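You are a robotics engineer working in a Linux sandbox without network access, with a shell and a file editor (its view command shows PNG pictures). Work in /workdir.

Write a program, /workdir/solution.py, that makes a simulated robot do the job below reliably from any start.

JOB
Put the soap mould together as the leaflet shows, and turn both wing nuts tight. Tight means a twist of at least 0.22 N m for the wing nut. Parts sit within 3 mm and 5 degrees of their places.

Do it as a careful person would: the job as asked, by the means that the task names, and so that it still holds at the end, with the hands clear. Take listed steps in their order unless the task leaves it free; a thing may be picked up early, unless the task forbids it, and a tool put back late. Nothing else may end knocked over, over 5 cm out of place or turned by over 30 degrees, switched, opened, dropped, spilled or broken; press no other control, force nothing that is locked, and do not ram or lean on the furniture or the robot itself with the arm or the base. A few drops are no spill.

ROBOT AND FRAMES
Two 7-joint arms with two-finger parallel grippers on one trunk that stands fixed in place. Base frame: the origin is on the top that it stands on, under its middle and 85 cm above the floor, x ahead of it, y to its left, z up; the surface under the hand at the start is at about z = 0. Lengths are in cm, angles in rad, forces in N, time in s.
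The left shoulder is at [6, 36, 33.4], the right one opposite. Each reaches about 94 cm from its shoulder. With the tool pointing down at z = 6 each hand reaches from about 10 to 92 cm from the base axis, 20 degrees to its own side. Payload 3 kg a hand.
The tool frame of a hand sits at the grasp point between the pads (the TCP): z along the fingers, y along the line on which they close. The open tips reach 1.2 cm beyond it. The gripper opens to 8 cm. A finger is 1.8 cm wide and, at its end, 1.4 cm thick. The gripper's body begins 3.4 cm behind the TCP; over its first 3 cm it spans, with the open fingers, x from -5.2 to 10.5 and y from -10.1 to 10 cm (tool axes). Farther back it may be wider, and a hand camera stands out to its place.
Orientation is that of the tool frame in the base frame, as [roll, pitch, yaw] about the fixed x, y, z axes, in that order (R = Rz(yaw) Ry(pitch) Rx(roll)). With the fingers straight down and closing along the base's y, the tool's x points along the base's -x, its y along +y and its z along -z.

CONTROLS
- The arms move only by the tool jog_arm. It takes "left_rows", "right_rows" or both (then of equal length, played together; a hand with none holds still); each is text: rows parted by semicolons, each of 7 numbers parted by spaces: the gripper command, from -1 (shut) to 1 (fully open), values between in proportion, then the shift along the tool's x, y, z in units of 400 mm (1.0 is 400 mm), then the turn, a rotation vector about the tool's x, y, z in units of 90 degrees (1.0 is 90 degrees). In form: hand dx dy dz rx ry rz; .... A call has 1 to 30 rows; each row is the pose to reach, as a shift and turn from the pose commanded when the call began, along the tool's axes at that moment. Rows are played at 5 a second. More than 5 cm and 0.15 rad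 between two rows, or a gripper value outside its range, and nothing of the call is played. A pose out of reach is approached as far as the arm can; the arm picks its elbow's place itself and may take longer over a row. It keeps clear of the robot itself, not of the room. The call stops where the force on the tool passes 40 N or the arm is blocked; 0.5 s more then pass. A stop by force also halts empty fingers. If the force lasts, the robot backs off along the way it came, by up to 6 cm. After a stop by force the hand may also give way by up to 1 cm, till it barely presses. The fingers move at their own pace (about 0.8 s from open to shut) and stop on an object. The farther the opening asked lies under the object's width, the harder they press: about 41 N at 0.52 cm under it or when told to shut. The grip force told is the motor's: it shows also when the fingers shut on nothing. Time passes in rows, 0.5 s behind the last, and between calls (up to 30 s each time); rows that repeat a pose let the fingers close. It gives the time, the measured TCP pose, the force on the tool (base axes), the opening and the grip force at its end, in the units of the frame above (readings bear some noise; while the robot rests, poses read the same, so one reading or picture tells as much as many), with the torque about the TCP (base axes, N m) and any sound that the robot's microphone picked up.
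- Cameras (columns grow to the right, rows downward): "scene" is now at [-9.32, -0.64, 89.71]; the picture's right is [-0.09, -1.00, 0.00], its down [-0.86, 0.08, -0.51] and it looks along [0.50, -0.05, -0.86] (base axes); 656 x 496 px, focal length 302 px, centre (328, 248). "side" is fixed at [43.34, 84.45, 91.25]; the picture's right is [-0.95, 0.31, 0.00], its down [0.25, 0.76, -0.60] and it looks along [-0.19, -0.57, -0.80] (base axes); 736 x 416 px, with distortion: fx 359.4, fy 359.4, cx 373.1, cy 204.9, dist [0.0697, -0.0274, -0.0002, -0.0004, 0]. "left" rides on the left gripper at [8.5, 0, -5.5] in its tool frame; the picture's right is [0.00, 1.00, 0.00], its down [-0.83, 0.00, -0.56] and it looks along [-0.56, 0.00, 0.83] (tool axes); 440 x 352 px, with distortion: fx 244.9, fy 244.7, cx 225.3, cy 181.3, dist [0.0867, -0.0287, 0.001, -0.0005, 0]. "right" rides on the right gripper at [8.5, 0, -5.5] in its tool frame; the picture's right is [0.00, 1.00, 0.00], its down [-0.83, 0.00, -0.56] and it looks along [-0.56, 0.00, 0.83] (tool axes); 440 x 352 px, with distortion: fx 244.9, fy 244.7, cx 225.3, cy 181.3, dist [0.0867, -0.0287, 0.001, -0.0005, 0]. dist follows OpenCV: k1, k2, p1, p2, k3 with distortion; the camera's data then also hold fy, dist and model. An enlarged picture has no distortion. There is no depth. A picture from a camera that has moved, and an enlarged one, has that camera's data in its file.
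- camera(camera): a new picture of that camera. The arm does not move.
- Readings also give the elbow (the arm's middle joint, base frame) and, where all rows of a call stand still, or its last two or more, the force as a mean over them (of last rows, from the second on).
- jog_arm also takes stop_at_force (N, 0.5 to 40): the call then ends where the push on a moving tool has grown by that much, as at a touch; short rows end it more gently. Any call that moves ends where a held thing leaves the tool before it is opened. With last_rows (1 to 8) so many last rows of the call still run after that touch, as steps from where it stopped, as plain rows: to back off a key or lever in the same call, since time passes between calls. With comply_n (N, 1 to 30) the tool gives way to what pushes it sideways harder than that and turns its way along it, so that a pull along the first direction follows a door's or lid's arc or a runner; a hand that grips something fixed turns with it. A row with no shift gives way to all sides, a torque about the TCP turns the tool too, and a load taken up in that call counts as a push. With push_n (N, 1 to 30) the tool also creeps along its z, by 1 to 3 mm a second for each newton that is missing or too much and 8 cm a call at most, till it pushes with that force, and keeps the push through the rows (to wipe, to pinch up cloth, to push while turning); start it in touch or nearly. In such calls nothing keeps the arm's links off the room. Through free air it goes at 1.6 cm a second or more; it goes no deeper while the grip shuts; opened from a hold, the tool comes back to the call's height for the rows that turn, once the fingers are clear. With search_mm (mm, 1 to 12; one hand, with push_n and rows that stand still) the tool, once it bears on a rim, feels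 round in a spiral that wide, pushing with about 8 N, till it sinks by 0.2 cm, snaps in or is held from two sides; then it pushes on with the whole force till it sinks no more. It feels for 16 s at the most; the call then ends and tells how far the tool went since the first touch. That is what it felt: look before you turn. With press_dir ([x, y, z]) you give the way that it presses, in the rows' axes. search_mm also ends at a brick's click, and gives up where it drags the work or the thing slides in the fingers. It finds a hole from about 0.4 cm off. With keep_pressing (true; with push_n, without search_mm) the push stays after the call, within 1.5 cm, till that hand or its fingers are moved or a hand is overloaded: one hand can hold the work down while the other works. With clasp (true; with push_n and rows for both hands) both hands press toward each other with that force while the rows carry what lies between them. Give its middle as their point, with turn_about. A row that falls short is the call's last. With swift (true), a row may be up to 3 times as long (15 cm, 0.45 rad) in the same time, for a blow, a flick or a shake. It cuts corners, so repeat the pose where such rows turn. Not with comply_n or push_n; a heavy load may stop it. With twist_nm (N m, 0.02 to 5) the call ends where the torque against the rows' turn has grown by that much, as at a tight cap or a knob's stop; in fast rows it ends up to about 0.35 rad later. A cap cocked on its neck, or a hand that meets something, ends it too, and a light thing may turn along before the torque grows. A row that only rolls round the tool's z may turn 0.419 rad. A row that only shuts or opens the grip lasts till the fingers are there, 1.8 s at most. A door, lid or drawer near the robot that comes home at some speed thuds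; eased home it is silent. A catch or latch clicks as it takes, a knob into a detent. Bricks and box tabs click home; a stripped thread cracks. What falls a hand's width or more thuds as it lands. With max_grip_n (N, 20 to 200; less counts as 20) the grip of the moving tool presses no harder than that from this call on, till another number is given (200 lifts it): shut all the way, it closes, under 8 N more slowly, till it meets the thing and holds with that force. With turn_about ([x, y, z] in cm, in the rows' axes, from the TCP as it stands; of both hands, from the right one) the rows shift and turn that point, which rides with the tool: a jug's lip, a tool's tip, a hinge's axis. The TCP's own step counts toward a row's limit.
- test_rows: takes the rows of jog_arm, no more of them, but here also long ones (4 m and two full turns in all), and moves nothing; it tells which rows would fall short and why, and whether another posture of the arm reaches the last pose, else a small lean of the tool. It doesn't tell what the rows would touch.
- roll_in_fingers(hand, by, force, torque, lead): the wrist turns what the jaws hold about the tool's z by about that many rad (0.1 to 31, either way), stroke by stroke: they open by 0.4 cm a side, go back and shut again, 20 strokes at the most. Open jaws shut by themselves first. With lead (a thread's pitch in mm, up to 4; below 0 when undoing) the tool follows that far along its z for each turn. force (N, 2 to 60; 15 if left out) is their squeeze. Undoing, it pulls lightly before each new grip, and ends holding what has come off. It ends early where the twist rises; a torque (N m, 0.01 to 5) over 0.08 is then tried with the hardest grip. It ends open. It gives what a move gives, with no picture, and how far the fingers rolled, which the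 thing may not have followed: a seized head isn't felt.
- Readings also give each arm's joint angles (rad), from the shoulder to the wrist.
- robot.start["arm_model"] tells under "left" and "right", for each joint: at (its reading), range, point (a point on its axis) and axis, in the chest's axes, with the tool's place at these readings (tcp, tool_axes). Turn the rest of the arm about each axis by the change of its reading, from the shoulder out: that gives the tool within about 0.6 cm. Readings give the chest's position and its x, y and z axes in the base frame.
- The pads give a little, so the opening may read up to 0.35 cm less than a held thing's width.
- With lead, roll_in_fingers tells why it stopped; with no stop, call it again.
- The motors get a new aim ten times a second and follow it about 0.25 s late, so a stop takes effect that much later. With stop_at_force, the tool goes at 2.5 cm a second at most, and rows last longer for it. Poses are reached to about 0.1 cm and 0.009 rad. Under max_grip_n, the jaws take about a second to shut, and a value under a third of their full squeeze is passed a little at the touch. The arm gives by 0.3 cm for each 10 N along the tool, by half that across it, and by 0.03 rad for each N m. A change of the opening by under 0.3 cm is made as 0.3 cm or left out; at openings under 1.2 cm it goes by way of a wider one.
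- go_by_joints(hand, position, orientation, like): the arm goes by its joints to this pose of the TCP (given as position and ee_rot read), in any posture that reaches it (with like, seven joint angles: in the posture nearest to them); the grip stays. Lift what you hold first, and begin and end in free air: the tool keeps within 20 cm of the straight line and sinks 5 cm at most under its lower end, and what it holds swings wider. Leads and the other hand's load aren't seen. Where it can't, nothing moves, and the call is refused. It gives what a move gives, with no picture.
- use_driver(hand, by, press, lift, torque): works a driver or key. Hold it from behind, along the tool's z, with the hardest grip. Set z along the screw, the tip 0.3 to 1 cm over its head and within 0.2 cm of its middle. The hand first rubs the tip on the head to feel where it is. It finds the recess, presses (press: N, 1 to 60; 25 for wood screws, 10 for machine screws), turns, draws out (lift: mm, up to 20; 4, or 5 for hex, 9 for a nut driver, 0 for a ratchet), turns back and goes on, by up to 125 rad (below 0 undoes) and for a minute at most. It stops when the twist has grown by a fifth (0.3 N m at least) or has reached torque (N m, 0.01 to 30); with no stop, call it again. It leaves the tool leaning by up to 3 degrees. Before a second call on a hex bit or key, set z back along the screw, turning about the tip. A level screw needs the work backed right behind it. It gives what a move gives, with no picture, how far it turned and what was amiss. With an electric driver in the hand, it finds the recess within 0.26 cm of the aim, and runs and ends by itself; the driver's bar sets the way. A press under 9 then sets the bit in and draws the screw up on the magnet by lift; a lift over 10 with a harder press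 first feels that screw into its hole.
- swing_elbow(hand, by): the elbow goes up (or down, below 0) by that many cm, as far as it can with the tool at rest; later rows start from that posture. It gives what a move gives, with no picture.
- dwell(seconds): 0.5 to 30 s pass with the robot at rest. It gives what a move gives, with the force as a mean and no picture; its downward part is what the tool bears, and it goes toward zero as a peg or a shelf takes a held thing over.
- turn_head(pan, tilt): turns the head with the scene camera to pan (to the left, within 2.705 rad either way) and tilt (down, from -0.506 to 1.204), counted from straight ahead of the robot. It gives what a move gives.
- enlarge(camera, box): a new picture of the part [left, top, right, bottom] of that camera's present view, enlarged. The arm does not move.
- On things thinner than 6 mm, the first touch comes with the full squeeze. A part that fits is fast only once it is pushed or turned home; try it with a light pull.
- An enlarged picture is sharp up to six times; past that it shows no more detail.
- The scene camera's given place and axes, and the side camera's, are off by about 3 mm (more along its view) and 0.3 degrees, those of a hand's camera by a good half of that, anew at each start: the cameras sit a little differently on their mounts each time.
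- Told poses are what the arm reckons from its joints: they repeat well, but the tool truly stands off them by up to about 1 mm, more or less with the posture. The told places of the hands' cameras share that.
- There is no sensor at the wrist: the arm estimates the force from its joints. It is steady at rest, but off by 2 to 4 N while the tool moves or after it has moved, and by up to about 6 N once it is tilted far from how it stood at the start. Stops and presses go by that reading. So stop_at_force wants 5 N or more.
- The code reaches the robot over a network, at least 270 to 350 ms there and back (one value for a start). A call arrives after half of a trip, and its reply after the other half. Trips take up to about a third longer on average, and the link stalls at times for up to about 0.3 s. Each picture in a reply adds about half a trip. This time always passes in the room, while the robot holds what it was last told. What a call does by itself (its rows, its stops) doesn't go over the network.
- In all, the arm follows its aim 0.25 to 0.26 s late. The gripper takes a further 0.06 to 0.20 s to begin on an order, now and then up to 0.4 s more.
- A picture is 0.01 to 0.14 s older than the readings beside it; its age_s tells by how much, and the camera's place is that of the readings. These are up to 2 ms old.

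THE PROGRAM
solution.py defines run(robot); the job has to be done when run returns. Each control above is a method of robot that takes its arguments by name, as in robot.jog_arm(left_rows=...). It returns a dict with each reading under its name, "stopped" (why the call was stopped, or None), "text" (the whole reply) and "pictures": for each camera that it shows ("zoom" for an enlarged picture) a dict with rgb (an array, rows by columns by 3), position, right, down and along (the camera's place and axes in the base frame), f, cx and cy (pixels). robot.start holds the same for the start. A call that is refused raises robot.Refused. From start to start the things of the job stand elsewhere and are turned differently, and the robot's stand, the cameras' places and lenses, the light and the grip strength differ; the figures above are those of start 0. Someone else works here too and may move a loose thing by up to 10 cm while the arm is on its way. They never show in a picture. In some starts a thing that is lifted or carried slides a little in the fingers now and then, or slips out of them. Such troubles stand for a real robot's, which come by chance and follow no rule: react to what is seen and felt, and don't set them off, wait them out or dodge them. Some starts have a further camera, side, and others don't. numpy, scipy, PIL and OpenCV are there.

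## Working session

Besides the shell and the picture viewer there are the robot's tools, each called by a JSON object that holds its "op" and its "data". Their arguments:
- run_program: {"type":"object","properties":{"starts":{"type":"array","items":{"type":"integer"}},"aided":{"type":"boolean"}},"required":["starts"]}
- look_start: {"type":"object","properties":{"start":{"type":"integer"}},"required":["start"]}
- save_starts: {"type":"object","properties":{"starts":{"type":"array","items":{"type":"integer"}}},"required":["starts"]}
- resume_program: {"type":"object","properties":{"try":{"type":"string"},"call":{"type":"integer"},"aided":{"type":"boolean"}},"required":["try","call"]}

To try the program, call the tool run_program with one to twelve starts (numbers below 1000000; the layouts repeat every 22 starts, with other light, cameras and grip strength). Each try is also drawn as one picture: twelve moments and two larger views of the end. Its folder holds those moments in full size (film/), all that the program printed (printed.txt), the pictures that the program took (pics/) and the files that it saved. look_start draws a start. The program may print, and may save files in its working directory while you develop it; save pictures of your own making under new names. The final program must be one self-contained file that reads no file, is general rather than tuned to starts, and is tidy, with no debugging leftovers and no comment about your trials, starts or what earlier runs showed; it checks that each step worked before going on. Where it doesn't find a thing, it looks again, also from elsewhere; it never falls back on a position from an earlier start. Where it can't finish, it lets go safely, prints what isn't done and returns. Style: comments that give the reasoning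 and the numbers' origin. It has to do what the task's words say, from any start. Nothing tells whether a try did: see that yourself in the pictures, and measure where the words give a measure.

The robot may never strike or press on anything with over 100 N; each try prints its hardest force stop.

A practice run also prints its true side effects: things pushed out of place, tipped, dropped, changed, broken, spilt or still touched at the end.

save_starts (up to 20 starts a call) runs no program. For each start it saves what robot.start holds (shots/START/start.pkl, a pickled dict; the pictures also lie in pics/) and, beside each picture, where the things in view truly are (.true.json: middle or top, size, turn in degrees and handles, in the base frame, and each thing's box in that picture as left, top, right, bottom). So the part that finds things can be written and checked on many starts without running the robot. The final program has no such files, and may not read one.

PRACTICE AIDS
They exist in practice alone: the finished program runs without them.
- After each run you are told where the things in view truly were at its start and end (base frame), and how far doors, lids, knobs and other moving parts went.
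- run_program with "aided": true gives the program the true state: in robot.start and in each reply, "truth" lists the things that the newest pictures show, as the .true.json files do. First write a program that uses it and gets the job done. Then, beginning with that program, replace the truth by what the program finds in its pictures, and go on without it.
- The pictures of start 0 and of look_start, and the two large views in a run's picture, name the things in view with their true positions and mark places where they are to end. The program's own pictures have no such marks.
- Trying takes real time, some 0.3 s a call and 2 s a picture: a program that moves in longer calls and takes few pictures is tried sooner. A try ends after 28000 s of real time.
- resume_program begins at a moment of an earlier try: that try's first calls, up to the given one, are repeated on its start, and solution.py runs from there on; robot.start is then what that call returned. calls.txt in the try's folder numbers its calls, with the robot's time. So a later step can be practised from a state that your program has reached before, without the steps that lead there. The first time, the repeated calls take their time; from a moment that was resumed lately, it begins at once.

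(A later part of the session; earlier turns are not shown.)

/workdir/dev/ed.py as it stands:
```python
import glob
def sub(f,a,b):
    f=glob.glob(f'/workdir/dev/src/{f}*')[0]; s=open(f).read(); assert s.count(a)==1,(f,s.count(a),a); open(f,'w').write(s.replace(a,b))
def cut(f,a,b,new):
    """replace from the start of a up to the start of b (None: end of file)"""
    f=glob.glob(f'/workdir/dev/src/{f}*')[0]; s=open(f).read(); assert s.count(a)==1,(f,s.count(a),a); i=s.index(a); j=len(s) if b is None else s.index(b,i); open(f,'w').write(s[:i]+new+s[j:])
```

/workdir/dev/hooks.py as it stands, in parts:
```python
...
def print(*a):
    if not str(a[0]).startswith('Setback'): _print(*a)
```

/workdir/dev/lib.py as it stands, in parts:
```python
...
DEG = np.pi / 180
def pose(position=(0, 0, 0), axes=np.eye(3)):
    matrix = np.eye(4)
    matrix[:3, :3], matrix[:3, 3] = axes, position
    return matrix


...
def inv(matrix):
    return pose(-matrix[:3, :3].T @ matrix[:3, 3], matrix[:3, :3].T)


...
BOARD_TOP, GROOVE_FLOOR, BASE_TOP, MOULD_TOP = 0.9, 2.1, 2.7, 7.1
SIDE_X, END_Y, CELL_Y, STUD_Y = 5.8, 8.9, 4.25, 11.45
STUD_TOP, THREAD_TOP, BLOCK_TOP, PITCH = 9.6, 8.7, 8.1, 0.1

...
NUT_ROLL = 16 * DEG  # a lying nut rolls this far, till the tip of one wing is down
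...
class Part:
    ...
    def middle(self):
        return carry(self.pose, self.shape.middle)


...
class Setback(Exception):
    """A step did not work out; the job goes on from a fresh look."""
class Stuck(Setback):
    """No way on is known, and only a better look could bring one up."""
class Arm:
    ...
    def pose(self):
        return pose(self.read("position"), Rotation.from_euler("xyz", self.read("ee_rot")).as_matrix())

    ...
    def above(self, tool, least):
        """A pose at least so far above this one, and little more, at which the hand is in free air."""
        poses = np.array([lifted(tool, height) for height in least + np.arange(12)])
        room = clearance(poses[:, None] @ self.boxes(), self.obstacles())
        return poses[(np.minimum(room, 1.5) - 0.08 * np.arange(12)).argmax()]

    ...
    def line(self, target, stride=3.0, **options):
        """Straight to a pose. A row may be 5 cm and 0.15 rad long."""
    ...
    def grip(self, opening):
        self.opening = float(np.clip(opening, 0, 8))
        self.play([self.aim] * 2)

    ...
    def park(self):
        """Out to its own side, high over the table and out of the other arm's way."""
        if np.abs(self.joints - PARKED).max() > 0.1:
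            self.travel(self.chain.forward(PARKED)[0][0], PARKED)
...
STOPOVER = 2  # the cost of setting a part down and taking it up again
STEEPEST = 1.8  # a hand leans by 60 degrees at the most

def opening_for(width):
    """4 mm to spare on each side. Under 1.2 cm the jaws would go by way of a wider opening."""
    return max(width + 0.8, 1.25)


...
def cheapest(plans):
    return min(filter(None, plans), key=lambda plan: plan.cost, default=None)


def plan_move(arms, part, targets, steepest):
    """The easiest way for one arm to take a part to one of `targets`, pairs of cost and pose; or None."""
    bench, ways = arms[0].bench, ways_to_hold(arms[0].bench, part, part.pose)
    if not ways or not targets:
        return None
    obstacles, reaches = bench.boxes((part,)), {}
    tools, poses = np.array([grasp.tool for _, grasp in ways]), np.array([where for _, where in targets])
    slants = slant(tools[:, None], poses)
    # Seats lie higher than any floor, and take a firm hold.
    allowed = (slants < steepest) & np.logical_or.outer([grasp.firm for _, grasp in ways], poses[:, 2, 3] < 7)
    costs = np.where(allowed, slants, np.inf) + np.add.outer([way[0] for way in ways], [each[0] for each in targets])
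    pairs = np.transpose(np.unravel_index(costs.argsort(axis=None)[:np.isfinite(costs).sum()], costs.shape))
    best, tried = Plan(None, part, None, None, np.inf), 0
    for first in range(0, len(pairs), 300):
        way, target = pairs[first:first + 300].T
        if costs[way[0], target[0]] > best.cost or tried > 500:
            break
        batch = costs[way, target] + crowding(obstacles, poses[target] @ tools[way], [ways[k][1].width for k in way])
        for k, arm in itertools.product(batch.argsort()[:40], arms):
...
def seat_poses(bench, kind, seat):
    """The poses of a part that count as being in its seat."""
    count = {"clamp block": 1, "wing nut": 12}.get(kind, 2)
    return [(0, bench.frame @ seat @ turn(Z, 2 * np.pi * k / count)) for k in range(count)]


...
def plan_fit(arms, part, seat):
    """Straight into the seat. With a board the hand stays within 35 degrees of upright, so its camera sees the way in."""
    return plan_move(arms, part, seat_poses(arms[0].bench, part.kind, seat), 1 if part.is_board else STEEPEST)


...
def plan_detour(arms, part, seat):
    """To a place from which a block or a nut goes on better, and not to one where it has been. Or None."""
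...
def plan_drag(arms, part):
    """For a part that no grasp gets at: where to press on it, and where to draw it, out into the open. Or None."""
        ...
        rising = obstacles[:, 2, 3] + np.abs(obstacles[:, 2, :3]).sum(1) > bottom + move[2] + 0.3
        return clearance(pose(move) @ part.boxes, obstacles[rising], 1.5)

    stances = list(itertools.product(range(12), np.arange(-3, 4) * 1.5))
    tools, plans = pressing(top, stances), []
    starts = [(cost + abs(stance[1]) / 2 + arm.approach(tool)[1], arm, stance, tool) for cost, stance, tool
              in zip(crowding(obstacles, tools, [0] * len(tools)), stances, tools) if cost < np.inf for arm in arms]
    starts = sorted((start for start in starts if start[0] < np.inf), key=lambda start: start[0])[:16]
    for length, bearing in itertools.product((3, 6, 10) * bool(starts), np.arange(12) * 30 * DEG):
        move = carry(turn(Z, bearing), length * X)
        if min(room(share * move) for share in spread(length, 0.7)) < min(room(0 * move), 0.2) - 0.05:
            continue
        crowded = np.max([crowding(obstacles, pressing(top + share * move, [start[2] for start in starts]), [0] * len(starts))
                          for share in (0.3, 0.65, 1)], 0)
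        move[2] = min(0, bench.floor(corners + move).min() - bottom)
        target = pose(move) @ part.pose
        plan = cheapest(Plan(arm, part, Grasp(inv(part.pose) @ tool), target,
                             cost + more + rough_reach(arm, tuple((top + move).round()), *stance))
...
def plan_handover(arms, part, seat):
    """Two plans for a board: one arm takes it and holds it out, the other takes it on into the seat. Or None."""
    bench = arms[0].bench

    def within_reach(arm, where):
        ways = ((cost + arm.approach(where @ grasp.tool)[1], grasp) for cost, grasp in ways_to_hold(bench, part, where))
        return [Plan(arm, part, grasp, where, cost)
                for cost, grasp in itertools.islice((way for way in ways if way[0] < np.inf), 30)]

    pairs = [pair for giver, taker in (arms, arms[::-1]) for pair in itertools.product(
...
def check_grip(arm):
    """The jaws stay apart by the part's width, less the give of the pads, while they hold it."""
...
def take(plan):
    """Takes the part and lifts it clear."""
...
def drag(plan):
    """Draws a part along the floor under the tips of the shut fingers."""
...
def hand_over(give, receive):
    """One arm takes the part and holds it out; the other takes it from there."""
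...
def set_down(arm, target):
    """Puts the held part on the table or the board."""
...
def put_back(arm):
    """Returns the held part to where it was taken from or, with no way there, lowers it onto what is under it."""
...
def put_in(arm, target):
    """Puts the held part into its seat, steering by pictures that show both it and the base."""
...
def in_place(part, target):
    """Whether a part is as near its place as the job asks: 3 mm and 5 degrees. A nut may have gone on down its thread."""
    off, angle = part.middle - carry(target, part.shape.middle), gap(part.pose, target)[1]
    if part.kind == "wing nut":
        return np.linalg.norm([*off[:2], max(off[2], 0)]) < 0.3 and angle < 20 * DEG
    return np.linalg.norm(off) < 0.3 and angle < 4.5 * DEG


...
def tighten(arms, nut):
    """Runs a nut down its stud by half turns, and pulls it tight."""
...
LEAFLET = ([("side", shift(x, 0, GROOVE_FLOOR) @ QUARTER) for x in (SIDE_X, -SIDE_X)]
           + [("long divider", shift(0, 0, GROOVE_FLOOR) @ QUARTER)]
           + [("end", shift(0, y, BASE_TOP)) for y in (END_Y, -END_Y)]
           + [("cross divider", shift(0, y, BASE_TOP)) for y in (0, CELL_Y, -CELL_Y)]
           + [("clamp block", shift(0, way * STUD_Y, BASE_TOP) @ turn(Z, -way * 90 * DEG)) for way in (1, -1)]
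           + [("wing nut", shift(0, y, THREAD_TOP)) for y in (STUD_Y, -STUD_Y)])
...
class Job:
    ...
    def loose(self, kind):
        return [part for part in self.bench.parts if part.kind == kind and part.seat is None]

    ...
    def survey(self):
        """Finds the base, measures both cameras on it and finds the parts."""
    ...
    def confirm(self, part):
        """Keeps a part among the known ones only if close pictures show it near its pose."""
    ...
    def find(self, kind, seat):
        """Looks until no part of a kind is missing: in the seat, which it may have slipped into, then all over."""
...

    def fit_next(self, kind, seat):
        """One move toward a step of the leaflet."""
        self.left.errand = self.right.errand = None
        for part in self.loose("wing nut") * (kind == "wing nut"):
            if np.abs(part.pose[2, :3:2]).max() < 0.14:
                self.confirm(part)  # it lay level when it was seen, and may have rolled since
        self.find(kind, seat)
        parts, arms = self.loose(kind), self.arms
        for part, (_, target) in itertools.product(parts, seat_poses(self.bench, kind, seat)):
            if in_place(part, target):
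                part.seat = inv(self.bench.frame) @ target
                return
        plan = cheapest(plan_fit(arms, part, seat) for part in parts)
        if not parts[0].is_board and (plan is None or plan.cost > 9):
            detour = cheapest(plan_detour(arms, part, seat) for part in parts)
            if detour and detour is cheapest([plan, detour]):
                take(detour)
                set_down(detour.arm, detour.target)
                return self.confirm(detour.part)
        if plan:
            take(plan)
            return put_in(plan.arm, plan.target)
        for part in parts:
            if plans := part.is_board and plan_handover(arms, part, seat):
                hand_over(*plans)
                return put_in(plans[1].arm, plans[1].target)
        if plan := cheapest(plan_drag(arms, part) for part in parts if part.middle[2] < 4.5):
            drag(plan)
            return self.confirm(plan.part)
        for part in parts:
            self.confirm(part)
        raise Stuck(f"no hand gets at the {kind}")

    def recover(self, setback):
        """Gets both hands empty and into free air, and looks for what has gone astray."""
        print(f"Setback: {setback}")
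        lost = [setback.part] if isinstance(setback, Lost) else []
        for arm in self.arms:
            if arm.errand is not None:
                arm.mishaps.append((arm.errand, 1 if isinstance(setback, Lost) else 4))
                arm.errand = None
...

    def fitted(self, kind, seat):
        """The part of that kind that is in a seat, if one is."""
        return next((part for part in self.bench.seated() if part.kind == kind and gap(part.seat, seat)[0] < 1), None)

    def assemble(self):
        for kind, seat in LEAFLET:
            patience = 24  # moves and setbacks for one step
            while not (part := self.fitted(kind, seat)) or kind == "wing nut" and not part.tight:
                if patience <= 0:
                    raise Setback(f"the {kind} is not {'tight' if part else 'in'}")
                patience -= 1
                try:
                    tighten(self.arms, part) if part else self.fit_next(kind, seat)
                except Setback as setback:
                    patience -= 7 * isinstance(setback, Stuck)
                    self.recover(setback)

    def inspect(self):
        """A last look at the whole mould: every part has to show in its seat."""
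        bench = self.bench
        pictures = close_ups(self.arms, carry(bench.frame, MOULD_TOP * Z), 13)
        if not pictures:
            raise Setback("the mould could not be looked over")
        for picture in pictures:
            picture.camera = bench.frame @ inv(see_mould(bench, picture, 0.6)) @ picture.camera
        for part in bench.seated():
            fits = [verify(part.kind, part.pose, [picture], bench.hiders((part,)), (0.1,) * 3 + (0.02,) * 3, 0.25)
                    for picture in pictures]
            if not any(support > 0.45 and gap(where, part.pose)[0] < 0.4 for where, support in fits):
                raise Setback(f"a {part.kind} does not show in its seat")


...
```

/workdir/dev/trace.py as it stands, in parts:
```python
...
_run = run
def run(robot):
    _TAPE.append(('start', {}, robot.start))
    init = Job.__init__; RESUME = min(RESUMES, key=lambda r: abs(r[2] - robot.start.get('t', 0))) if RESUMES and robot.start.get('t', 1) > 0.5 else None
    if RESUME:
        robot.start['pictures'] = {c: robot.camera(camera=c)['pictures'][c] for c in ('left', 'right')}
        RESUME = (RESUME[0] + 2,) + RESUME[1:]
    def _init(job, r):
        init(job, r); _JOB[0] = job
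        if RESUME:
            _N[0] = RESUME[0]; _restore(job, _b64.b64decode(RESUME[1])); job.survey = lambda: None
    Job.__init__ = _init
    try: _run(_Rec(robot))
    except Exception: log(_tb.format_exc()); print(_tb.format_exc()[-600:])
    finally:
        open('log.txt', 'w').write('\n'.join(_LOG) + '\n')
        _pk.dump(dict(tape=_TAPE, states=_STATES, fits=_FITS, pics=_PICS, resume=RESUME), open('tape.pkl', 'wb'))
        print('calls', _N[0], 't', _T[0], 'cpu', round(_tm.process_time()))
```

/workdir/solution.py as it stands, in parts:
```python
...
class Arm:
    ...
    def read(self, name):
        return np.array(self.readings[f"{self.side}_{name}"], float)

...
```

```bash
cd /workdir && cat dev/src/30_vision.py dev/src/35_search.py
```

```text
# ----------------------------------------------------------------------------
# Pictures, and fitting a shape's edges to them
# ----------------------------------------------------------------------------

CUBE = Shape([slab((-1, 1), (-1, 1), (-1, 1))], 1)
# Hue is told as log(red / green) and log(blue / green), less those of the base's wood, which takes
# out the camera's cast. For each kind: its hue in light, in shade, and the spread about that line.
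HUES = {"side": ((0, 0), (0.17, -0.33), 0.04), "long divider": ((-0.22, 0.33), (-0.07, 0.11), 0.04),
        "end": ((0.13, -0.02), (0.16, -0.14), 0.04), "cross divider": ((-0.8, 0.72), (-0.5, 0.53), 0.1),
        "clamp block": ((0.09, 0.1), (0.16, 0), 0.04), "wing nut": ((-0.24, 0.32), (-0.12, 0.22), 0.035)}


def hue(rgb):
    logs = np.log(rgb + 3)
    return logs[..., ::2] - logs[..., 1:2]


class Picture:
    """An enlarged picture of a hand's camera; these have no distortion."""

    def __init__(self, shot, mount, fingers, wood=None):
        self.told = pose(shot["position"], Rotation.from_matrix(
            np.c_[shot["right"], shot["down"], shot["along"]]).as_matrix())
        self.camera = self.told @ mount
        self.focal, self.centre = shot["f"], np.array([shot["cx"], shot["cy"]]) - 0.5
        self.rgb = cv2.GaussianBlur(np.asarray(shot["rgb"], np.float32), (0, 0), 0.7)
        self.size = np.array(self.rgb.shape[1::-1])
        self.fingers = [(CUBE, finger) for finger in fingers]
        self.wood = wood

    @property
    def eye(self):
        return self.camera[:3, 3]

    def pixels(self, local):
        """Where points given in the camera's own frame show."""
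        return self.focal * local[..., :2] / np.maximum(local[..., 2:], 0.5) + self.centre

    def project(self, points):
        return self.pixels(carry(inv(self.camera), points))

    def rays(self, pixels):
        return unit(np.insert((pixels - self.centre) / self.focal, 2, 1, axis=-1)) @ self.camera[:3, :3].T

    def scale(self, point):
        """Pixels for a cm at a point."""
        return self.focal / max(carry(inv(self.camera), point)[2], 5)

    def shows(self, pixels):
        return ((pixels > 3) & (pixels < self.size - 4)).all(-1)

    def colours(self, pixels):
        if not pixels.size:
            return np.zeros((*pixels.shape[:-1], 3))
        flat = pixels.reshape(len(pixels), -1, 2).astype(np.float32)
        found = cv2.remap(self.rgb, flat, None, cv2.INTER_LINEAR, borderMode=cv2.BORDER_REPLICATE)
        return found.reshape(*pixels.shape[:-1], 3)

    def likeness(self, kind, rgb):
        """How much some colours are like those of a kind of part (0 to 1)."""
        lit, shaded, spread_ = map(np.array, HUES[kind])
        off, way = hue(rgb) - self.wood - lit, shaded - lit
        off -= np.clip(off @ way / (way @ way), 0, 1)[..., None] * way
        return np.exp(-0.5 * (off ** 2).sum(-1) / spread_ ** 2)

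    def sees(self, points, hiders):
        """Which points are in the picture and behind none of `hiders`, pairs of shape and pose."""
        seen = self.shows(self.project(points))
        for shape, where in [*hiders, *self.fingers]:
            back = np.linalg.inv(where)
            seen[seen] = ~shape.hides(carry(back, points[seen]), carry(back, self.eye))
        return seen

    def edges_of(self, shape, where, hiders):
        """The shape's edge points that show, and the direction across each in the picture."""
        facing = (shape.faces * (carry(inv(where), self.eye) - shape.points)[:, None]).sum(2) > 0
        index = np.flatnonzero(~shape.smooth | (facing[:, 0] != facing[:, 1]))
        index = index[self.sees(carry(where, shape.points[index]), [(shape, where), *hiders])]
        points = shape.points[index]
        along = unit(self.project(carry(where, points + 0.01 * shape.ways[index])) - self.project(carry(where, points)))
        return points, along[:, ::-1] * (-1, 1)

    def find_edges(self, pixels, across, reach):
        """How far across from each pixel the likeliest edge lies, and how clear it is (0 to 1)."""
        steps = np.arange(-np.ceil(reach) - 2, np.ceil(reach) + 3)
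        aside = np.array([-2, 0, 2])[:, None, None] * (across[:, ::-1] * (-1, 1))[:, None, None]
        profile = self.colours(pixels[:, None, None] + aside + steps[:, None] * across[:, None, None]).mean(1)
        # Contrast counts against the brightness, so that edges in shade weigh the same.
        slope = np.linalg.norm(profile[:, 2:] - profile[:, :-2], axis=2) / (profile.mean((1, 2))[:, None] + 25)
        before, peak, after = slope[:, :-2], slope[:, 1:-1], slope[:, 2:]
        offset = steps[2:-2] + np.clip(0.5 * (after - before) / np.maximum(2 * peak - before - after, 1e-6), -1, 1)
        clear = np.where((peak >= before) & (peak > after), np.clip((peak - 0.04) / (peak + 0.04), 0, 1), 0)
        best = np.arange(len(pixels)), (clear / (1 + (1.5 * offset / reach) ** 2)).argmax(1)
        return offset[best], clear[best]


def fit_edges(shape, pictures, seen_from, slack, hiders=(), reach=0.3):
    """Finds the values that lay a shape's edges on those in the pictures.

    `seen_from(values)` gives the shape's pose in each camera's frame; `slack` is how far each value
    may be expected to lie from zero, and `reach` how many cm the edges may be off at first.
    """
    slack = np.asarray(slack, float)
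    values = np.zeros(len(slack))
    for narrow in (1, 0.6, 0.35, 0.2, 0.1):
        matches = []
        for picture, local in zip(pictures, seen_from(values)):
            where = picture.camera @ local
            scale = picture.scale(carry(where, shape.middle))
            points, across = picture.edges_of(shape, where, hiders)
            pixels, span = picture.pixels(carry(local, points)), max(2.0, narrow * reach * scale)
            offset, clear = picture.find_edges(pixels, across, span)
            # Neighbours on an edge err together: a picture counts for 30 points at most.
            trust = clear / (0.4 + 0.01 * scale) ** 2 * min(1, 30 / max(len(points), 1))
            matches.append((points, across, (pixels * across).sum(1) + offset, trust, np.full(len(points), span / 3)))

        def misses(values):
            return np.concatenate([(picture.pixels(carry(local, points)) * across).sum(1) - found for
                                   picture, local, (points, across, found, _, _) in zip(pictures, seen_from(values), matches)])

        trust, tolerance = (np.concatenate([match[k] for match in matches]) for k in (3, 4))
        for loosen in (3, 1.5, 1):
            miss = misses(values)
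            slopes = np.array([misses(values + 1e-4 * step) - miss for step in np.eye(len(values))]) / 1e-4
            weighted = slopes * trust / (1 + (miss / (loosen * tolerance)) ** 2)
            values = values - np.linalg.solve(weighted @ slopes.T + np.diag(slack ** -2), weighted @ miss + values / slack ** 2)
    return values


def fit_pose(shape, guess, pictures, slack, hiders=(), reach=0.3, axes=np.eye(3)):
    """The pose near `guess` that fits the pictures, and how well they support it (0 to 1).

    `slack` is how far the guess may be off, along and about `axes`.
    """
    pivot = pose(carry(guess, shape.middle), axes)

    def placed(values):
        return pivot @ from_step(values[:6]) @ inv(pivot) @ guess

    # The arm stands up to 1 mm off, differently from one place to the next. The newest picture
    # rules, as the hand acts from there; the older ones may shift a little.
    def seen_from(values):
        shifts = np.r_[values[6:], 0, 0].reshape(-1, 2)
        return [shift(*moved) @ inv(picture.camera) @ placed(values) for picture, moved in zip(pictures, shifts)]

    values = fit_edges(shape, pictures, seen_from, [*slack] + [0.06] * (2 * len(pictures) - 2), hiders, reach)
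    support = np.concatenate([edge_support(shape, picture.camera @ local, picture, hiders)
                              for picture, local in zip(pictures, seen_from(values))])
    return placed(values), support.sum() / max(len(support), 20)


def edge_support(shape, where, picture, hiders=()):
    """For each of a shape's edge points in view, how well an edge of the picture lies on it (0 to 1)."""
    points, across = picture.edges_of(shape, where, hiders)
    near = 1 + 0.04 * picture.scale(carry(where, shape.middle))
    offset, clear = picture.find_edges(picture.project(carry(where, points)), across, near)
    return clear * np.clip(2 - 2 * np.abs(offset) / near, 0, 1)


# ----------------------------------------------------------------------------
# Searching a picture for a shape
# ----------------------------------------------------------------------------

def directions(count):
    """Unit vectors spread evenly over the sphere (a golden spiral)."""
    z, angle = 1 - (2 * np.arange(count) + 1) / count, np.arange(count) * np.pi * (3 - np.sqrt(5))
    return np.c_[np.sqrt(1 - z * z) * np.cos(angle), np.sqrt(1 - z * z) * np.sin(angle), z]


VIEWS = directions(300)


@functools.cache
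def templates(shape):
    """For each of VIEWS, points that show from there: 24 on edges that run lengthwise,
    24 on the other edges and 16 on faces."""
    def some(which, count):
        return np.flatnonzero(which)[np.linspace(0, which.sum() - 1, count).astype(int)]

    edges, spots = [], []
    for eye in shape.middle + 40 * VIEWS:
        facing = (shape.faces * (eye - shape.points)[:, None]).sum(2) > 0
        shown = (~shape.smooth | (facing[:, 0] != facing[:, 1])) & ~shape.hides(shape.points, eye)
        lengthwise = np.abs(shape.ways[:, 0]) > 0.8
        edges.append(np.r_[some(shown & lengthwise, 24), some(shown & ~lengthwise, 24)])
        spots.append(some(~shape.hides(shape.spots, eye), 16))
    return np.array(edges), np.array(spots)


class Sweep:
    """A picture made ready for sliding one shape over it."""

    def __init__(self, picture, kind, point, reach, bench):
        self.picture, self.shape = picture, SHAPES.get(kind, BASE)
        likeness = picture.likeness(kind, picture.rgb) if kind in HUES else np.ones(picture.rgb.shape[:2])
        # Parts that are known already account for the edges and colours where they show.
        unknown = np.ones(picture.rgb.shape[:2], np.float32)
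        for each in itertools.chain(*(part.boxes for part in bench.parts)):
            corners = picture.project(carry(each, CUBE.corners))
            cv2.fillConvexPoly(unknown, cv2.convexHull(np.int32(corners.round())), 0.2)
        # Coarse enough to forgive the steps between turns: 50 px for a nut, 115 for a side.
        self.shrink = min(1, (30 / self.shape.size + 4) / picture.scale(point))
        rgb, likeness, unknown = (cv2.resize(each, None, fx=self.shrink, fy=self.shrink, interpolation=cv2.INTER_AREA)
                                  for each in (picture.rgb, likeness, unknown))
        # For 8 directions, how clear an edge lies across each within a pixel of every place.
        dx, dy = (cv2.Sobel(rgb, cv2.CV_32F, *order) / 4 for order in ((1, 0), (0, 1)))
        slopes = np.array([np.linalg.norm(np.cos(angle) * dx + np.sin(angle) * dy, axis=2)
                           for angle in np.arange(8) * np.pi / 8]) / (cv2.blur(rgb.mean(2), (5, 5)) + 25)
        slopes = np.maximum(0, slopes - 1.5 * np.roll(slopes, 4, 0) - 0.03)
        layers = [cv2.GaussianBlur(cv2.dilate(slope / (slope + 0.08), np.ones((3, 3))), (0, 0), 0.8) for slope in slopes]
        self.half = int(reach * self.shrink * picture.scale(point)) + 1
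        self.width = 2 * self.half + 1
        layers = np.uint8(255 * np.array(layers + [likeness]) * cv2.erode(unknown, np.ones((3, 3))))
        layers = np.pad(layers, [(0, 0)] + [(self.width,) * 2] * 2)
        self.windows = np.lib.stride_tricks.sliding_window_view(layers, (self.width,) * 2, (1, 2))

    def slide(self, turns, point):
        """For each turn, the best score within reach of a point, and the ray to the shape's middle there."""
        picture, shape = self.picture, self.shape

        def pixels(points):
            return (picture.project(point + (points - shape.middle) @ turns.transpose(0, 2, 1)) + 0.5) * self.shrink - 0.5

        def means(layers, places):
            corners = places.round().astype(int) + self.width - self.half
            columns, rows = np.clip(corners, 0, np.array(self.windows.shape[2:0:-1]) - 1).T
            return sum(self.windows[index].astype(np.uint16) for index in zip(layers.T, rows, columns)) / (255 * len(rows))

        edges, spots = (each[((picture.eye - point) @ turns @ VIEWS.T).argmax(1)] for each in templates(shape))
        places = pixels(shape.points[edges])
        along = pixels(shape.points[edges] + 0.01 * shape.ways[edges]) - places
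        layers = (np.arctan2(along[..., 1], along[..., 0]) * 8 / np.pi + 4).round().astype(int) % 8
        # Long straight lines are everywhere: the ends and notches have to show as well.
        outline = np.sqrt(means(layers[:, :24], places[:, :24]) * means(layers[:, 24:], places[:, 24:]))
        colour = means(np.full(spots.shape, 8), pixels(shape.spots[spots]))
        scores = (outline * (0.3 + 0.7 * np.sqrt(colour))).reshape(len(turns), -1)
        moves = np.c_[np.divmod(scores.argmax(1), self.width)][:, ::-1] - self.half
        return scores.max(1), picture.rays(picture.project(point) + moves / self.shrink)


def turns_of(kind, ups):
    """The ways for a part to lie with one of `ups`, in its own frame, upward.

    The yaws lie so close that none of its points is over 0.4 cm off the nearest.
    """
    if kind != "clamp block":
        ups = ups[ups[:, 1] >= 0]  # the others look the same after half a turn
    count = 72 if SHAPES[kind].size > 10 else 24
    level = Rotation.from_euler("zy", np.c_[-np.arctan2(ups[:, 1], ups[:, 0]), -np.arccos(ups[:, 2])]).as_matrix()
    yaws = Rotation.from_euler("z", np.arange(count)[:, None] * 2 * np.pi / count).as_matrix()
    return (yaws[:, None] @ level).reshape(-1, 3, 3)


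def likely_turns(kind, resting):
    """The turns in which a part rests on a level top, or else those in which it may lean as well."""
    ups = np.r_[np.eye(3), -np.eye(3)] if resting else np.r_[np.eye(3), -np.eye(3), directions(200)]
    return turns_of(kind, ups[np.abs(ups[:, 0]) < 0.4] if SHAPES[kind].size > 10 else ups)


def sightings(kind, picture, bench):
    """Poses in which a wide picture may show a part that is not yet known, and their scores, the best first."""
    shape, turns = SHAPES[kind], likely_turns(kind, resting=True)
    rises = -((shape.corners - shape.middle) @ turns[:, 2].T).min(0)
    sweep = Sweep(picture, kind, np.array([30, 0, 2]), 3.5, bench)
    tops = np.concatenate([bench.frame @ [BOARD, BASE.boxes[0]]]
                          + [part.boxes for part in bench.parts if part.seat is not None])
    solids = np.concatenate([bench.stand, bench.frame @ SURROUNDINGS, tops] + [part.boxes for part in bench.parts])
    found = []
    for x, y in itertools.product(np.arange(6, 60, 6), np.arange(-54, 55, 6)):
        # It may lie on the table, on the board or on what stands of the mould.
        below = tops[clearance(tops[:, None], box((x - 3, x + 3), (y - 3, y + 3), (0, 9))[None]) < 0]
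        for floor in {0, *np.round(below[:, 2, 3] + np.abs(below[:, 2, :3]).sum(1), 1)}:
            point = np.array([x, y, floor + 1.2])
            if picture.shows(picture.project(point)):
                scores, rays = sweep.slide(turns, point)
                best = scores.argmax()
                middle = picture.eye + rays[best] * (floor + rises[best] - picture.eye[2]) / rays[best, 2]
                where = pose(middle, turns[best]) @ pose(-shape.middle)
                if clearance(where @ shape.boxes, solids) > -1:
                    found.append((scores[best], where, middle))
    found.sort(key=lambda each: -each[0])
    found = [(score, where) for k, (score, where, middle) in enumerate(found)
             if all(np.linalg.norm((middle - better)[:2]) > 2 for _, _, better in found[:k])]
    fits = [(score, *verify(kind, where, [picture], bench.hiders())) for score, where in found[:10]]
    return sorted(((where, np.sqrt(score * support)) for score, where, support in fits), key=lambda fit: -fit[1])


def colour_support(kind, where, pictures, hiders):
    """How much the faces of a part that would show there have its colour (0 to 1)."""
    spots = carry(where, SHAPES[kind].spots)
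    likeness = np.concatenate([picture.likeness(kind, picture.colours(picture.project(
        spots[picture.sees(spots, [(SHAPES[kind], where), *hiders])]))) for picture in pictures])
    return likeness.sum() / max(len(likeness), 5)


def verify(kind, guess, pictures, hiders, slack=(0.4, 0.4, 0.4, 0.1, 0.1, 0.1), reach=0.5, axes=np.eye(3)):
    """Fits a part to the pictures from a guess; tells how well its edges and colour agree, if it has room there."""
    where, support = fit_pose(SHAPES[kind], guess, pictures, slack, hiders, reach, axes)
    spots = carry(where, SHAPES[kind].spots)
    buried = sum(shape.holds(carry(inv(place), spots)).mean() for shape, place in hiders)  # in other things
    return where, support * min(1, 0.4 + 2 * colour_support(kind, where, pictures, hiders)) * (buried < 0.25)


def recognise(kind, pictures, point, bench):
    """The pose near a point that best fits close pictures from different sides, and how well."""
    shape, turns, hiders = SHAPES[kind], likely_turns(kind, resting=False), bench.hiders()
    scores, rays = map(np.array, zip(*[Sweep(picture, kind, point, 2.5, bench).slide(turns, point) for picture in pictures]))
    # The middle lies where the rays of the pictures come nearest to each other.
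    square = np.eye(3) - rays[..., :, None] * rays[..., None, :]
    eyes = np.array([picture.eye for picture in pictures])[:, None, :, None]
    middles = np.linalg.solve(square.sum(0) + 0.01 * np.eye(3), (square @ eyes).sum(0) + 0.01 * point[:, None])
    sunk = -((shape.corners - shape.middle) @ turns[:, 2].T).min(0) - middles[:, 2, 0]
    score = scores.mean(0) - 0.1 * (np.linalg.norm(square @ (middles - eyes), axis=(2, 3)).max(0) + np.maximum(0, sunk))
    fits = []
    for _ in range(8):
        best = score.argmax()
        guess = pose(middles[best, :, 0], turns[best]) @ pose(-shape.middle)
        fits.append(verify(kind, guess, pictures, hiders))
        score[(turns * turns[best]).sum((1, 2)) > 1 + 2 * np.cos(12 * DEG)] = -1

    def evidence(fit):
        """Counts the edges that show: seen from above, a board's plain edge would pass for its notched one."""
        return (fit[1] - 0.35) * sum(len(picture.edges_of(shape, fit[0], hiders)[0]) for picture in pictures) ** 0.7

    best = max(fits, key=evidence)[0] @ pose(shape.middle)
    fits += [verify(kind, best @ turn(axis, np.pi) @ pose(-shape.middle), pictures, hiders) for axis in (X, Y)]
    return max(fits, key=evidence)


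def find_base(picture):
    """The mould's frame as one picture from high above tells it, and how well that fits."""
    turns = Rotation.from_euler("z", np.arange(-45, 46, 3)[:, None] * DEG).as_matrix()
    point = picture.eye * (1, 1, 0) + BASE.middle
    scores, rays = Sweep(picture, "base", point, 22, Bench()).slide(turns, point)
    ray = rays[scores.argmax()]
    guess = pose(picture.eye + ray * (point - picture.eye)[2] / ray[2], turns[scores.argmax()]) @ pose(-BASE.middle)
    return fit_pose(BASE, guess, [picture], (1, 1, 0.05, 0.001, 0.001, 0.05), reach=1)


def wood_hue(picture, frame):
    """The hue of the base's top, between its grooves."""
    spots = list(itertools.product((-7.2, -3, 3, 7.2), range(-10, 11, 2), [BASE_TOP]))
    return np.median(hue(picture.colours(picture.project(carry(frame, spots)))), 0)


def fit_base(guess, pictures, hiders):
    """The mould's frame, and the camera's mount, from pictures taken with the hand turned differently."""
    def frame(values):
        return guess @ shift(*values[:3]) @ turn(Z, values[3])

    def seen_from(values):
        shifts = values[10:].reshape(-1, 3)
        return [shift(*moved) @ inv(picture.told @ from_step(values[4:10])) @ frame(values)
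                for picture, moved in zip(pictures, shifts)]

    # The board lies flat on the table. The mount may be 2 mm and 0.2 degrees off, the arm 0.5 mm.
    slack = [1, 1, 0.05, 0.02] + [0.25] * 3 + [0.004] * 3 + [0.04] * (3 * len(pictures))
    values = fit_edges(BASE, pictures, seen_from, slack, hiders, reach=0.7)
    return frame(values), from_step(values[4:10])
```

```bash
cd /workdir && cat dev/src/40_chain.py; cat dev/build.sh; cat dev/mk.py
```

```text
# ----------------------------------------------------------------------------
# The arm's joints
# ----------------------------------------------------------------------------

class Chain:
    """Kinematics of one arm, from the model that the robot gives."""

    def __init__(self, start, side):
        model = start["arm_model"][side]
        chest = pose(start["chest position"], np.array(start["chest axes"]).T)
        self.at = np.array(model["at"])
        self.low, self.high = np.array(model["range"]).T
        self.points = carry(chest, model["point"])
        self.axes = unit(np.array(model["axis"]) @ chest[:3, :3].T)
        self.tool = chest @ pose(model["tcp"], np.array(model["tool_axes"]).T)
        self.shoulder = self.points[0]
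        # The turn about each joint's axis, as the matrix for Rodrigues' formula.
        self.twists = np.array([pose(point) @ np.pad(np.cross(np.eye(3), axis), (0, 1)) @ pose(-point)
                                for point, axis in zip(self.points, self.axes)])
        # The joints that roll (1, 3, 5, 7) count the other way round on one arm.
        self.sense = np.sign(self.axes[0, 2])

    def forward(self, joints):
        """Tool poses, joint points and joint axes for rows of joint angles."""
        angles = (np.atleast_2d(joints) - self.at)[..., None, None]
        turns = np.eye(4) + np.sin(angles) * self.twists + (1 - np.cos(angles)) * (self.twists @ self.twists)
        links = np.stack(list(itertools.accumulate(turns.transpose(1, 0, 2, 3), np.matmul)), 1)
        points, lines = ((links[..., :3, :3] @ each[..., None])[..., 0] for each in (self.points, self.axes))
        return links[:, 6] @ self.tool, points + links[..., :3, 3], lines

    def solve(self, target, joints, rounds=25, hold_third=False):
        """Damped least squares from each row of `joints`; tells which arrived."""
        joints = np.array(np.atleast_2d(joints), float)
        arm = 30.0  # cm that weigh as much as one rad
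        for _ in range(rounds):
            tools, points, lines = self.forward(joints)
            twist = Rotation.from_matrix(target[:3, :3] @ tools[:, :3, :3].transpose(0, 2, 1))
            miss = np.c_[(target[:3, 3] - tools[:, :3, 3]) / arm, twist.as_rotvec()]
            arrived = np.abs(miss).max(1) < 2e-3
            if arrived.all():
                break
            slopes = np.concatenate([cross(lines, tools[:, None, :3, 3] - points) / arm, lines], 2)
            if hold_third:
                slopes[:, 2] = 0
            normal = slopes.transpose(0, 2, 1) @ slopes + 1e-3 * np.eye(6)
            change = (slopes @ np.linalg.solve(normal, miss[..., None]))[..., 0]
            change /= np.maximum(1, np.abs(change).max(1, keepdims=True) / 0.5)
            joints = joints + change
            joints[:, :6] = np.clip(joints[:, :6], self.low[:6], self.high[:6])
        joints[:, 6] = (joints[:, 6] - self.mid[6] + np.pi) % (2 * np.pi) + self.mid[6] - np.pi
        return joints, arrived

    def limbs(self, joints, spare=0.0):
        """Boxes round the shoulder (two), the upper arm, the elbow, the forearm and the bow in which that holds the wrist."""
        _, points, lines = self.forward(joints)
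        shoulder, elbow, wrist = points[:, 1], points[:, 3], points[:, 5]
        bend = shoulder + 19 * self.sense * lines[:, 2]
        along, inward = unit(wrist - elbow), self.sense * lines[:, 5]
        boxes = np.tile(np.eye(4), (len(points), 6, 1, 1))
        # Each runs between two points and has half a width along a joint's axis, and half a thickness.
        for limb, (first, last, hinge, width, thickness) in enumerate([
                (shoulder - 7.5 * Z, shoulder + 7.5 * Z, lines[:, 1], 10, 5.5),
                (shoulder - 6 * Z, shoulder + 6 * Z, lines[:, 1], 13, 3.5),
                (shoulder, bend, lines[:, 1], 6.5, 6),
                (bend, elbow + 7 * unit(elbow - bend), lines[:, 3], 12, 7),
                (elbow - 7 * along, wrist + 5.5 * along, inward, 6, 6),
                (wrist - 22 * along + 8 * inward, wrist + 4.5 * along + 8 * inward, inward, 4.5, 4.5)]):
            third = unit(cross(last - first, hinge))
            boxes[:, limb, :3] = np.stack([(last - first) / 2, (width + spare) * unit(cross(third, last - first)),
                                           (thickness + spare) * third, (first + last) / 2], 2)
        return boxes

    @property
    def mid(self):
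        return (self.low + self.high) / 2

    def room(self, joints):
        """How far the tightest joint is from its stop."""
        return np.minimum(joints - self.low, self.high - joints).min(-1)

    def strain(self, joints):
        """Low for a plain posture: elbow up, no joint near its stop, and neither
        shoulder nor wrist so straight that two of their axes line up."""
        joints = np.atleast_2d(joints)
        near = np.maximum(0, 0.5 - np.minimum(joints - self.low, self.high - joints))
        return (8 * (near ** 2).sum(1) + 0.5 * joints[:, 2] ** 2 + 0.05 * joints[:, 4] ** 2
                + 2 * np.maximum(0, 0.25 - np.abs(joints[:, 1]))
                + 2 * np.maximum(0, 0.35 - np.abs(joints[:, 5])))

    def postures(self, target):
        """Joint angles that reach a tool pose, the plainest first."""
        wrist = carry(target, (0, 0, -20)) - self.shoulder
        bearing = np.arctan2(wrist[1], wrist[0]) * self.sense
        seeds = [(bearing - 0.7 * third, 0.4, third, 2.1, fifth, 0.9, self.mid[6])
                 for third in (0, -0.4, 0.4, -0.9, 0.9) for fifth in (0, -1.5, 1.5)]
        seeds = np.array(seeds)
        # Spin the last joint first so that the search begins near the right roll.
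        tools = self.forward(seeds)[0]
        spin = np.arctan2(tools[:, :3, 1] @ target[:3, 0] - tools[:, :3, 0] @ target[:3, 1],
                          tools[:, :3, 0] @ target[:3, 0] + tools[:, :3, 1] @ target[:3, 1])
        seeds[:, 6] += spin * np.sign(self.axes[6] @ self.tool[:3, 2])
        joints, arrived = self.solve(target, seeds, hold_third=True)
        joints = joints[arrived & (self.room(joints) > 0.12)]
        joints = joints[np.sort(np.unique(joints.round(1), axis=0, return_index=True)[1])]
        return joints[np.argsort(self.strain(joints))]
#!/bin/bash
# build.sh [extra file appended]
cd /workdir; cat dev/src/*.py > dev/lib.py; cat dev/lib.py $@ > solution.py
"""mk.py [run_folder call]... [extra.py]: builds solution.py with the trace (and states to resume from)"""
import sys,glob,pickle,base64
src=''.join(open(f).read() for f in sorted(glob.glob('/workdir/dev/src/*.py')))
open('/workdir/dev/lib.py','w').write(src)
tr=open('/workdir/dev/trace.py').read().replace('#HOOKS',open('/workdir/dev/hooks.py').read())
a=sys.argv[1:]; out=[]
if len(a)%2: tr=tr.replace('_run = run',open(a.pop()).read()+'\n_run = run')
for run,n in zip(a[::2],map(int,a[1::2])):
    d=pickle.load(open(f'/workdir/runs/{run}/tape.pkl','rb')); k=d['resume'][0] if d['resume'] else 0; t=0
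    for name,_,r in d['tape'][1:]:
        if k>=n: break
        if isinstance(r,dict): k+=1; t=r.get('t',t)
    out.append((n,base64.b64encode(d['states'][n]),t))
if out: tr=tr.replace('RESUMES = []',f'RESUMES = {out!r}')
open('/workdir/solution.py','w').write(src+tr)
```

```bash
cd /workdir && cat > /tmp/edit.py <<'E'
from ed import *
sub('20','STUD_TOP, THREAD_TOP, BLOCK_TOP, PITCH = 9.6, 8.7, 8.1, 0.1','STUD_TOP, THREAD_TOP, BLOCK_TOP = 9.6, 8.7, 8.1')
sub('60','''    # Seats lie higher than any floor, and take a firm hold.
    allowed = (slants < steepest) & np.logical_or.outer([grasp.firm for _, grasp in ways], poses[:, 2, 3] < 7)
''','''    # The loose holds on a nut will do to set it on the floor, but not on its stud.
    allowed = (slants < steepest) & np.logical_or.outer([grasp.firm for _, grasp in ways], poses[:, 2, 3] < BASE_TOP)
''')
sub('60','''    for length, bearing in itertools.product((3, 6, 10) * bool(starts), np.arange(12) * 30 * DEG):
''','''    if not starts:
        return None
    for length, bearing in itertools.product((3, 6, 10), np.arange(12) * 30 * DEG):
''')
sub('60','"""Two plans for a board: one arm','"""Two plans for a board or a block: one arm')
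cut('80','    def fit_next(','    def fitted(','''    def fit_next(self, kind, seat):
        """One move toward a step of the leaflet: the plainest that is open."""
        self.left.errand = self.right.errand = None
        for part in self.loose(kind):
            if kind == "wing nut" and np.abs(part.pose[2, [0, 2]]).max() < np.sin(NUT_ROLL / 2):
                self.confirm(part)  # it lay with level wings when it was seen, and may have rolled since
        self.find(kind, seat)
        parts, arms = self.loose(kind), self.arms
        for part, (_, target) in itertools.product(parts, seat_poses(self.bench, kind, seat)):
            if in_place(part, target):
                part.seat = inv(self.bench.frame) @ target
                return
        plan = cheapest(plan_fit(arms, part, seat) for part in parts)
        if not parts[0].is_board and (plan is None or plan.cost > AWKWARD):
            detour = cheapest(plan_detour(arms, part, seat) for part in parts)
            if detour and detour is cheapest([plan, detour]):
                take(detour)
                set_down(detour.arm, detour.target)
                return self.confirm(detour.part)
        if plan:
            take(plan)
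            return put_in(plan.arm, plan.target)
        for part in parts:
            if kind != "wing nut" and (plans := plan_handover(arms, part, seat)):
                hand_over(*plans)
                return put_in(plans[1].arm, plans[1].target)
        # Only what lies on the floor can be dragged, not what has come to lie on the mould.
        if plan := cheapest(plan_drag(arms, part) for part in parts if part.middle[2] < 4.5):
            drag(plan)
            return self.confirm(plan.part)
        for part in parts:
            self.confirm(part)
        raise Stuck(f"no hand gets at the {kind}")

    def free_hands(self):
        """Gets both hands empty and into free air. Returns the parts that they held."""
        held = [arm.held for arm in self.arms if arm.held]
        for arm in self.arms:
            if arm.held:
                with contextlib.suppress(Lost):
                    check_grip(arm)
                    put_back(arm)
            if arm.opening == 0:
                arm.grip(opening_for(arm.width))
            if arm.pose[2, 3] < 15:
                arm.line(arm.above(arm.aim, 4))
        return held

    def recover(self, setback):
        """Notes where a move went wrong, so that the next plan is another, and looks for what has gone astray."""
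        print(f"Setback: {setback}")
        lost = [setback.part] if isinstance(setback, Lost) else []
        for arm in self.arms:
            if arm.errand is not None:
                arm.mishaps.append((arm.errand, 1 if lost else 4))
                arm.errand = None
        for part in lost + self.free_hands():
            self.confirm(part)

''')
sub('60','''STEEPEST = 1.8''','''AWKWARD = 9  # a way into the seat that costs more is weighed against a stopover
STEEPEST = 1.8''')
cut('80','def run(robot):',None,'''def run(robot):
    job = Job(robot)
    try:
        job.survey()
        job.assemble()
        job.inspect()
        print("The mould is together and both wing nuts are tight.")
    except Exception as reason:  # whatever the trouble is, the hands still have to let go and get clear
        print(f"Not done: {reason}. Steps left: {', '.join(job.steps_left()) or 'none known'}.")
        job.free_hands()
    for arm in job.arms:
        with contextlib.suppress(Setback):
            arm.park()
''')
cut('80','    def assemble(self):','    def inspect(self):','''    def is_done(self, kind, seat):
        part = self.fitted(kind, seat)
        return part is not None and (kind != "wing nut" or part.tight)

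    def steps_left(self):
        return [kind for kind, seat in LEAFLET if not self.is_done(kind, seat)]

    def assemble(self):
        for kind, seat in LEAFLET:
            # A lying nut takes up to six moves, and more if it falls. Three looks that bring up no way on are enough.
            patience = 24
            while not self.is_done(kind, seat):
                part = self.fitted(kind, seat)
                if patience <= 0:
                    raise Setback(f"the {kind} is not {'tight' if part else 'in'}")
                patience -= 1
                try:
                    if part:
                        tighten(self.arms, part)
                    else:
                        self.fit_next(kind, seat)
                except Setback as setback:
                    patience -= 7 if isinstance(setback, Stuck) else 0
                    self.recover(setback)

''')
E
PYTHONPATH=dev python /tmp/edit.py; cat dev/hooks.py | head -80; grep -n "_run\b\|_run(" dev/trace.py
```

```text
_Q = [0]
def _quiet(name):
    f = globals()[name]
    def g(*a, **k):
        _Q[0] += 1
        try: return f(*a, **k)
        finally: _Q[0] -= 1
    globals()[name] = g
_quiet('recognise'); _quiet('verify'); _quiet('sightings')
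for _n in ('recognise', 'sightings', 'verify', 'fit_pose'): _record(_n)
_wrap('recognise', lambda kind, pics, point, b: f"{kind} {point}", lambda r, *a: f"{r[1]:.2f} {_p(r[0])}")
_wrap('sightings', lambda kind, *a, **k: kind, lambda r, *a, **k: [(w[:3, 3].round(1).tolist(), round(float(s), 2)) for w, s in r[:5]])
_wrap('take', _plan)
for _n in ('put_in', 'set_down'): _wrap(_n, lambda arm, t: _p(t))
_wrap('hand_over', lambda a, b: _plan(a) + ' => ' + _plan(b))
_wrap('check_seat', lambda *a: '', lambda r, arm, part, t: 'ok')
_wrap('tighten', lambda arms, nut: _mark(_JOB[0], nut))
_wrap('spin', None, lambda r, arm, angle, *a, **k: f"{angle/DEG:.0f}: roll {arm.roll/DEG:.0f} {str(r)[:70]}" if k or r else '#')
_wrap('calibrate', lambda arm, *a: arm.side, lambda r, arm, *a: f"{arm.bench.frame[:3,3]} {yaw_of(arm.bench.frame)/DEG:.2f} {step_of(arm.mount)*[1,1,1,57,57,57]}")
_wrap('put_back', lambda arm: '')
_wrap('lower', None, lambda r, *a, **k: f"{r:.2f}")
_wrap('look_at_hold', None, lambda r, arm, *a, **k: f"{step_of(arm.grasp.tool @ arm.hold)*[1,1,1,57,57,57]}")
_wrap('fit_pose', None, lambda r, shape, guess, *a, **k: f"{([n for n in SHAPES if SHAPES[n] is shape]+['MOULD'])[0]} {r[1]:.2f} {_p(r[0])} moved {step_of(inv(guess)@r[0])*[1,1,1,57,57,57]}" if not _Q[0] else '#')
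_wrap('fit_next', _mark, None, Job)
_wrap('recover', lambda j, s: f"SETBACK {s}", None, Job)
_log0 = log
def log(*a):
    if not any((isinstance(x, str) and x == '#') for x in a): _log0(*a)
_wrap('route', None, lambda r, *a, **k: '#' if r else 'NONE', Arm)
_insp = Job.inspect
def _inspect(job):
    global verify
    v = verify; out = []
    def w(kind, g, *a, **k):
        r = v(kind, g, *a, **k); out.append(f"{kind[:5]} {r[1]:.2f}/{gap(r[0], g)[0]:.2f}"); return r
    verify = w
    try: _insp(job)
    finally: verify = v; log('INSPECT', ' '.join(out))
Job.inspect = _inspect
_wrap('drag', _plan)
for _n in ('plan_detour', 'plan_drag'): _wrap(_n, None, lambda r, *a: 'NONE' if r is None else f'c{r.cost:.1f}')
_print = print
def print(*a):
    if not str(a[0]).startswith('Setback'): _print(*a)
80:_run = run
92:    try: _run(_Rec(robot))
```

```bash
cd /workdir && cat > /tmp/extra.py <<'E'
_pd = plan_detour
def plan_detour(arms, part, seat):
    return None if part.kind == 'clamp block' and plan_handover(arms, part, seat) else _pd(arms, part, seat)
E
python dev/mk.py /tmp/extra.py && python -c "
import ast;ast.parse(open('solution.py').read())"
```

```text
(no output)
```

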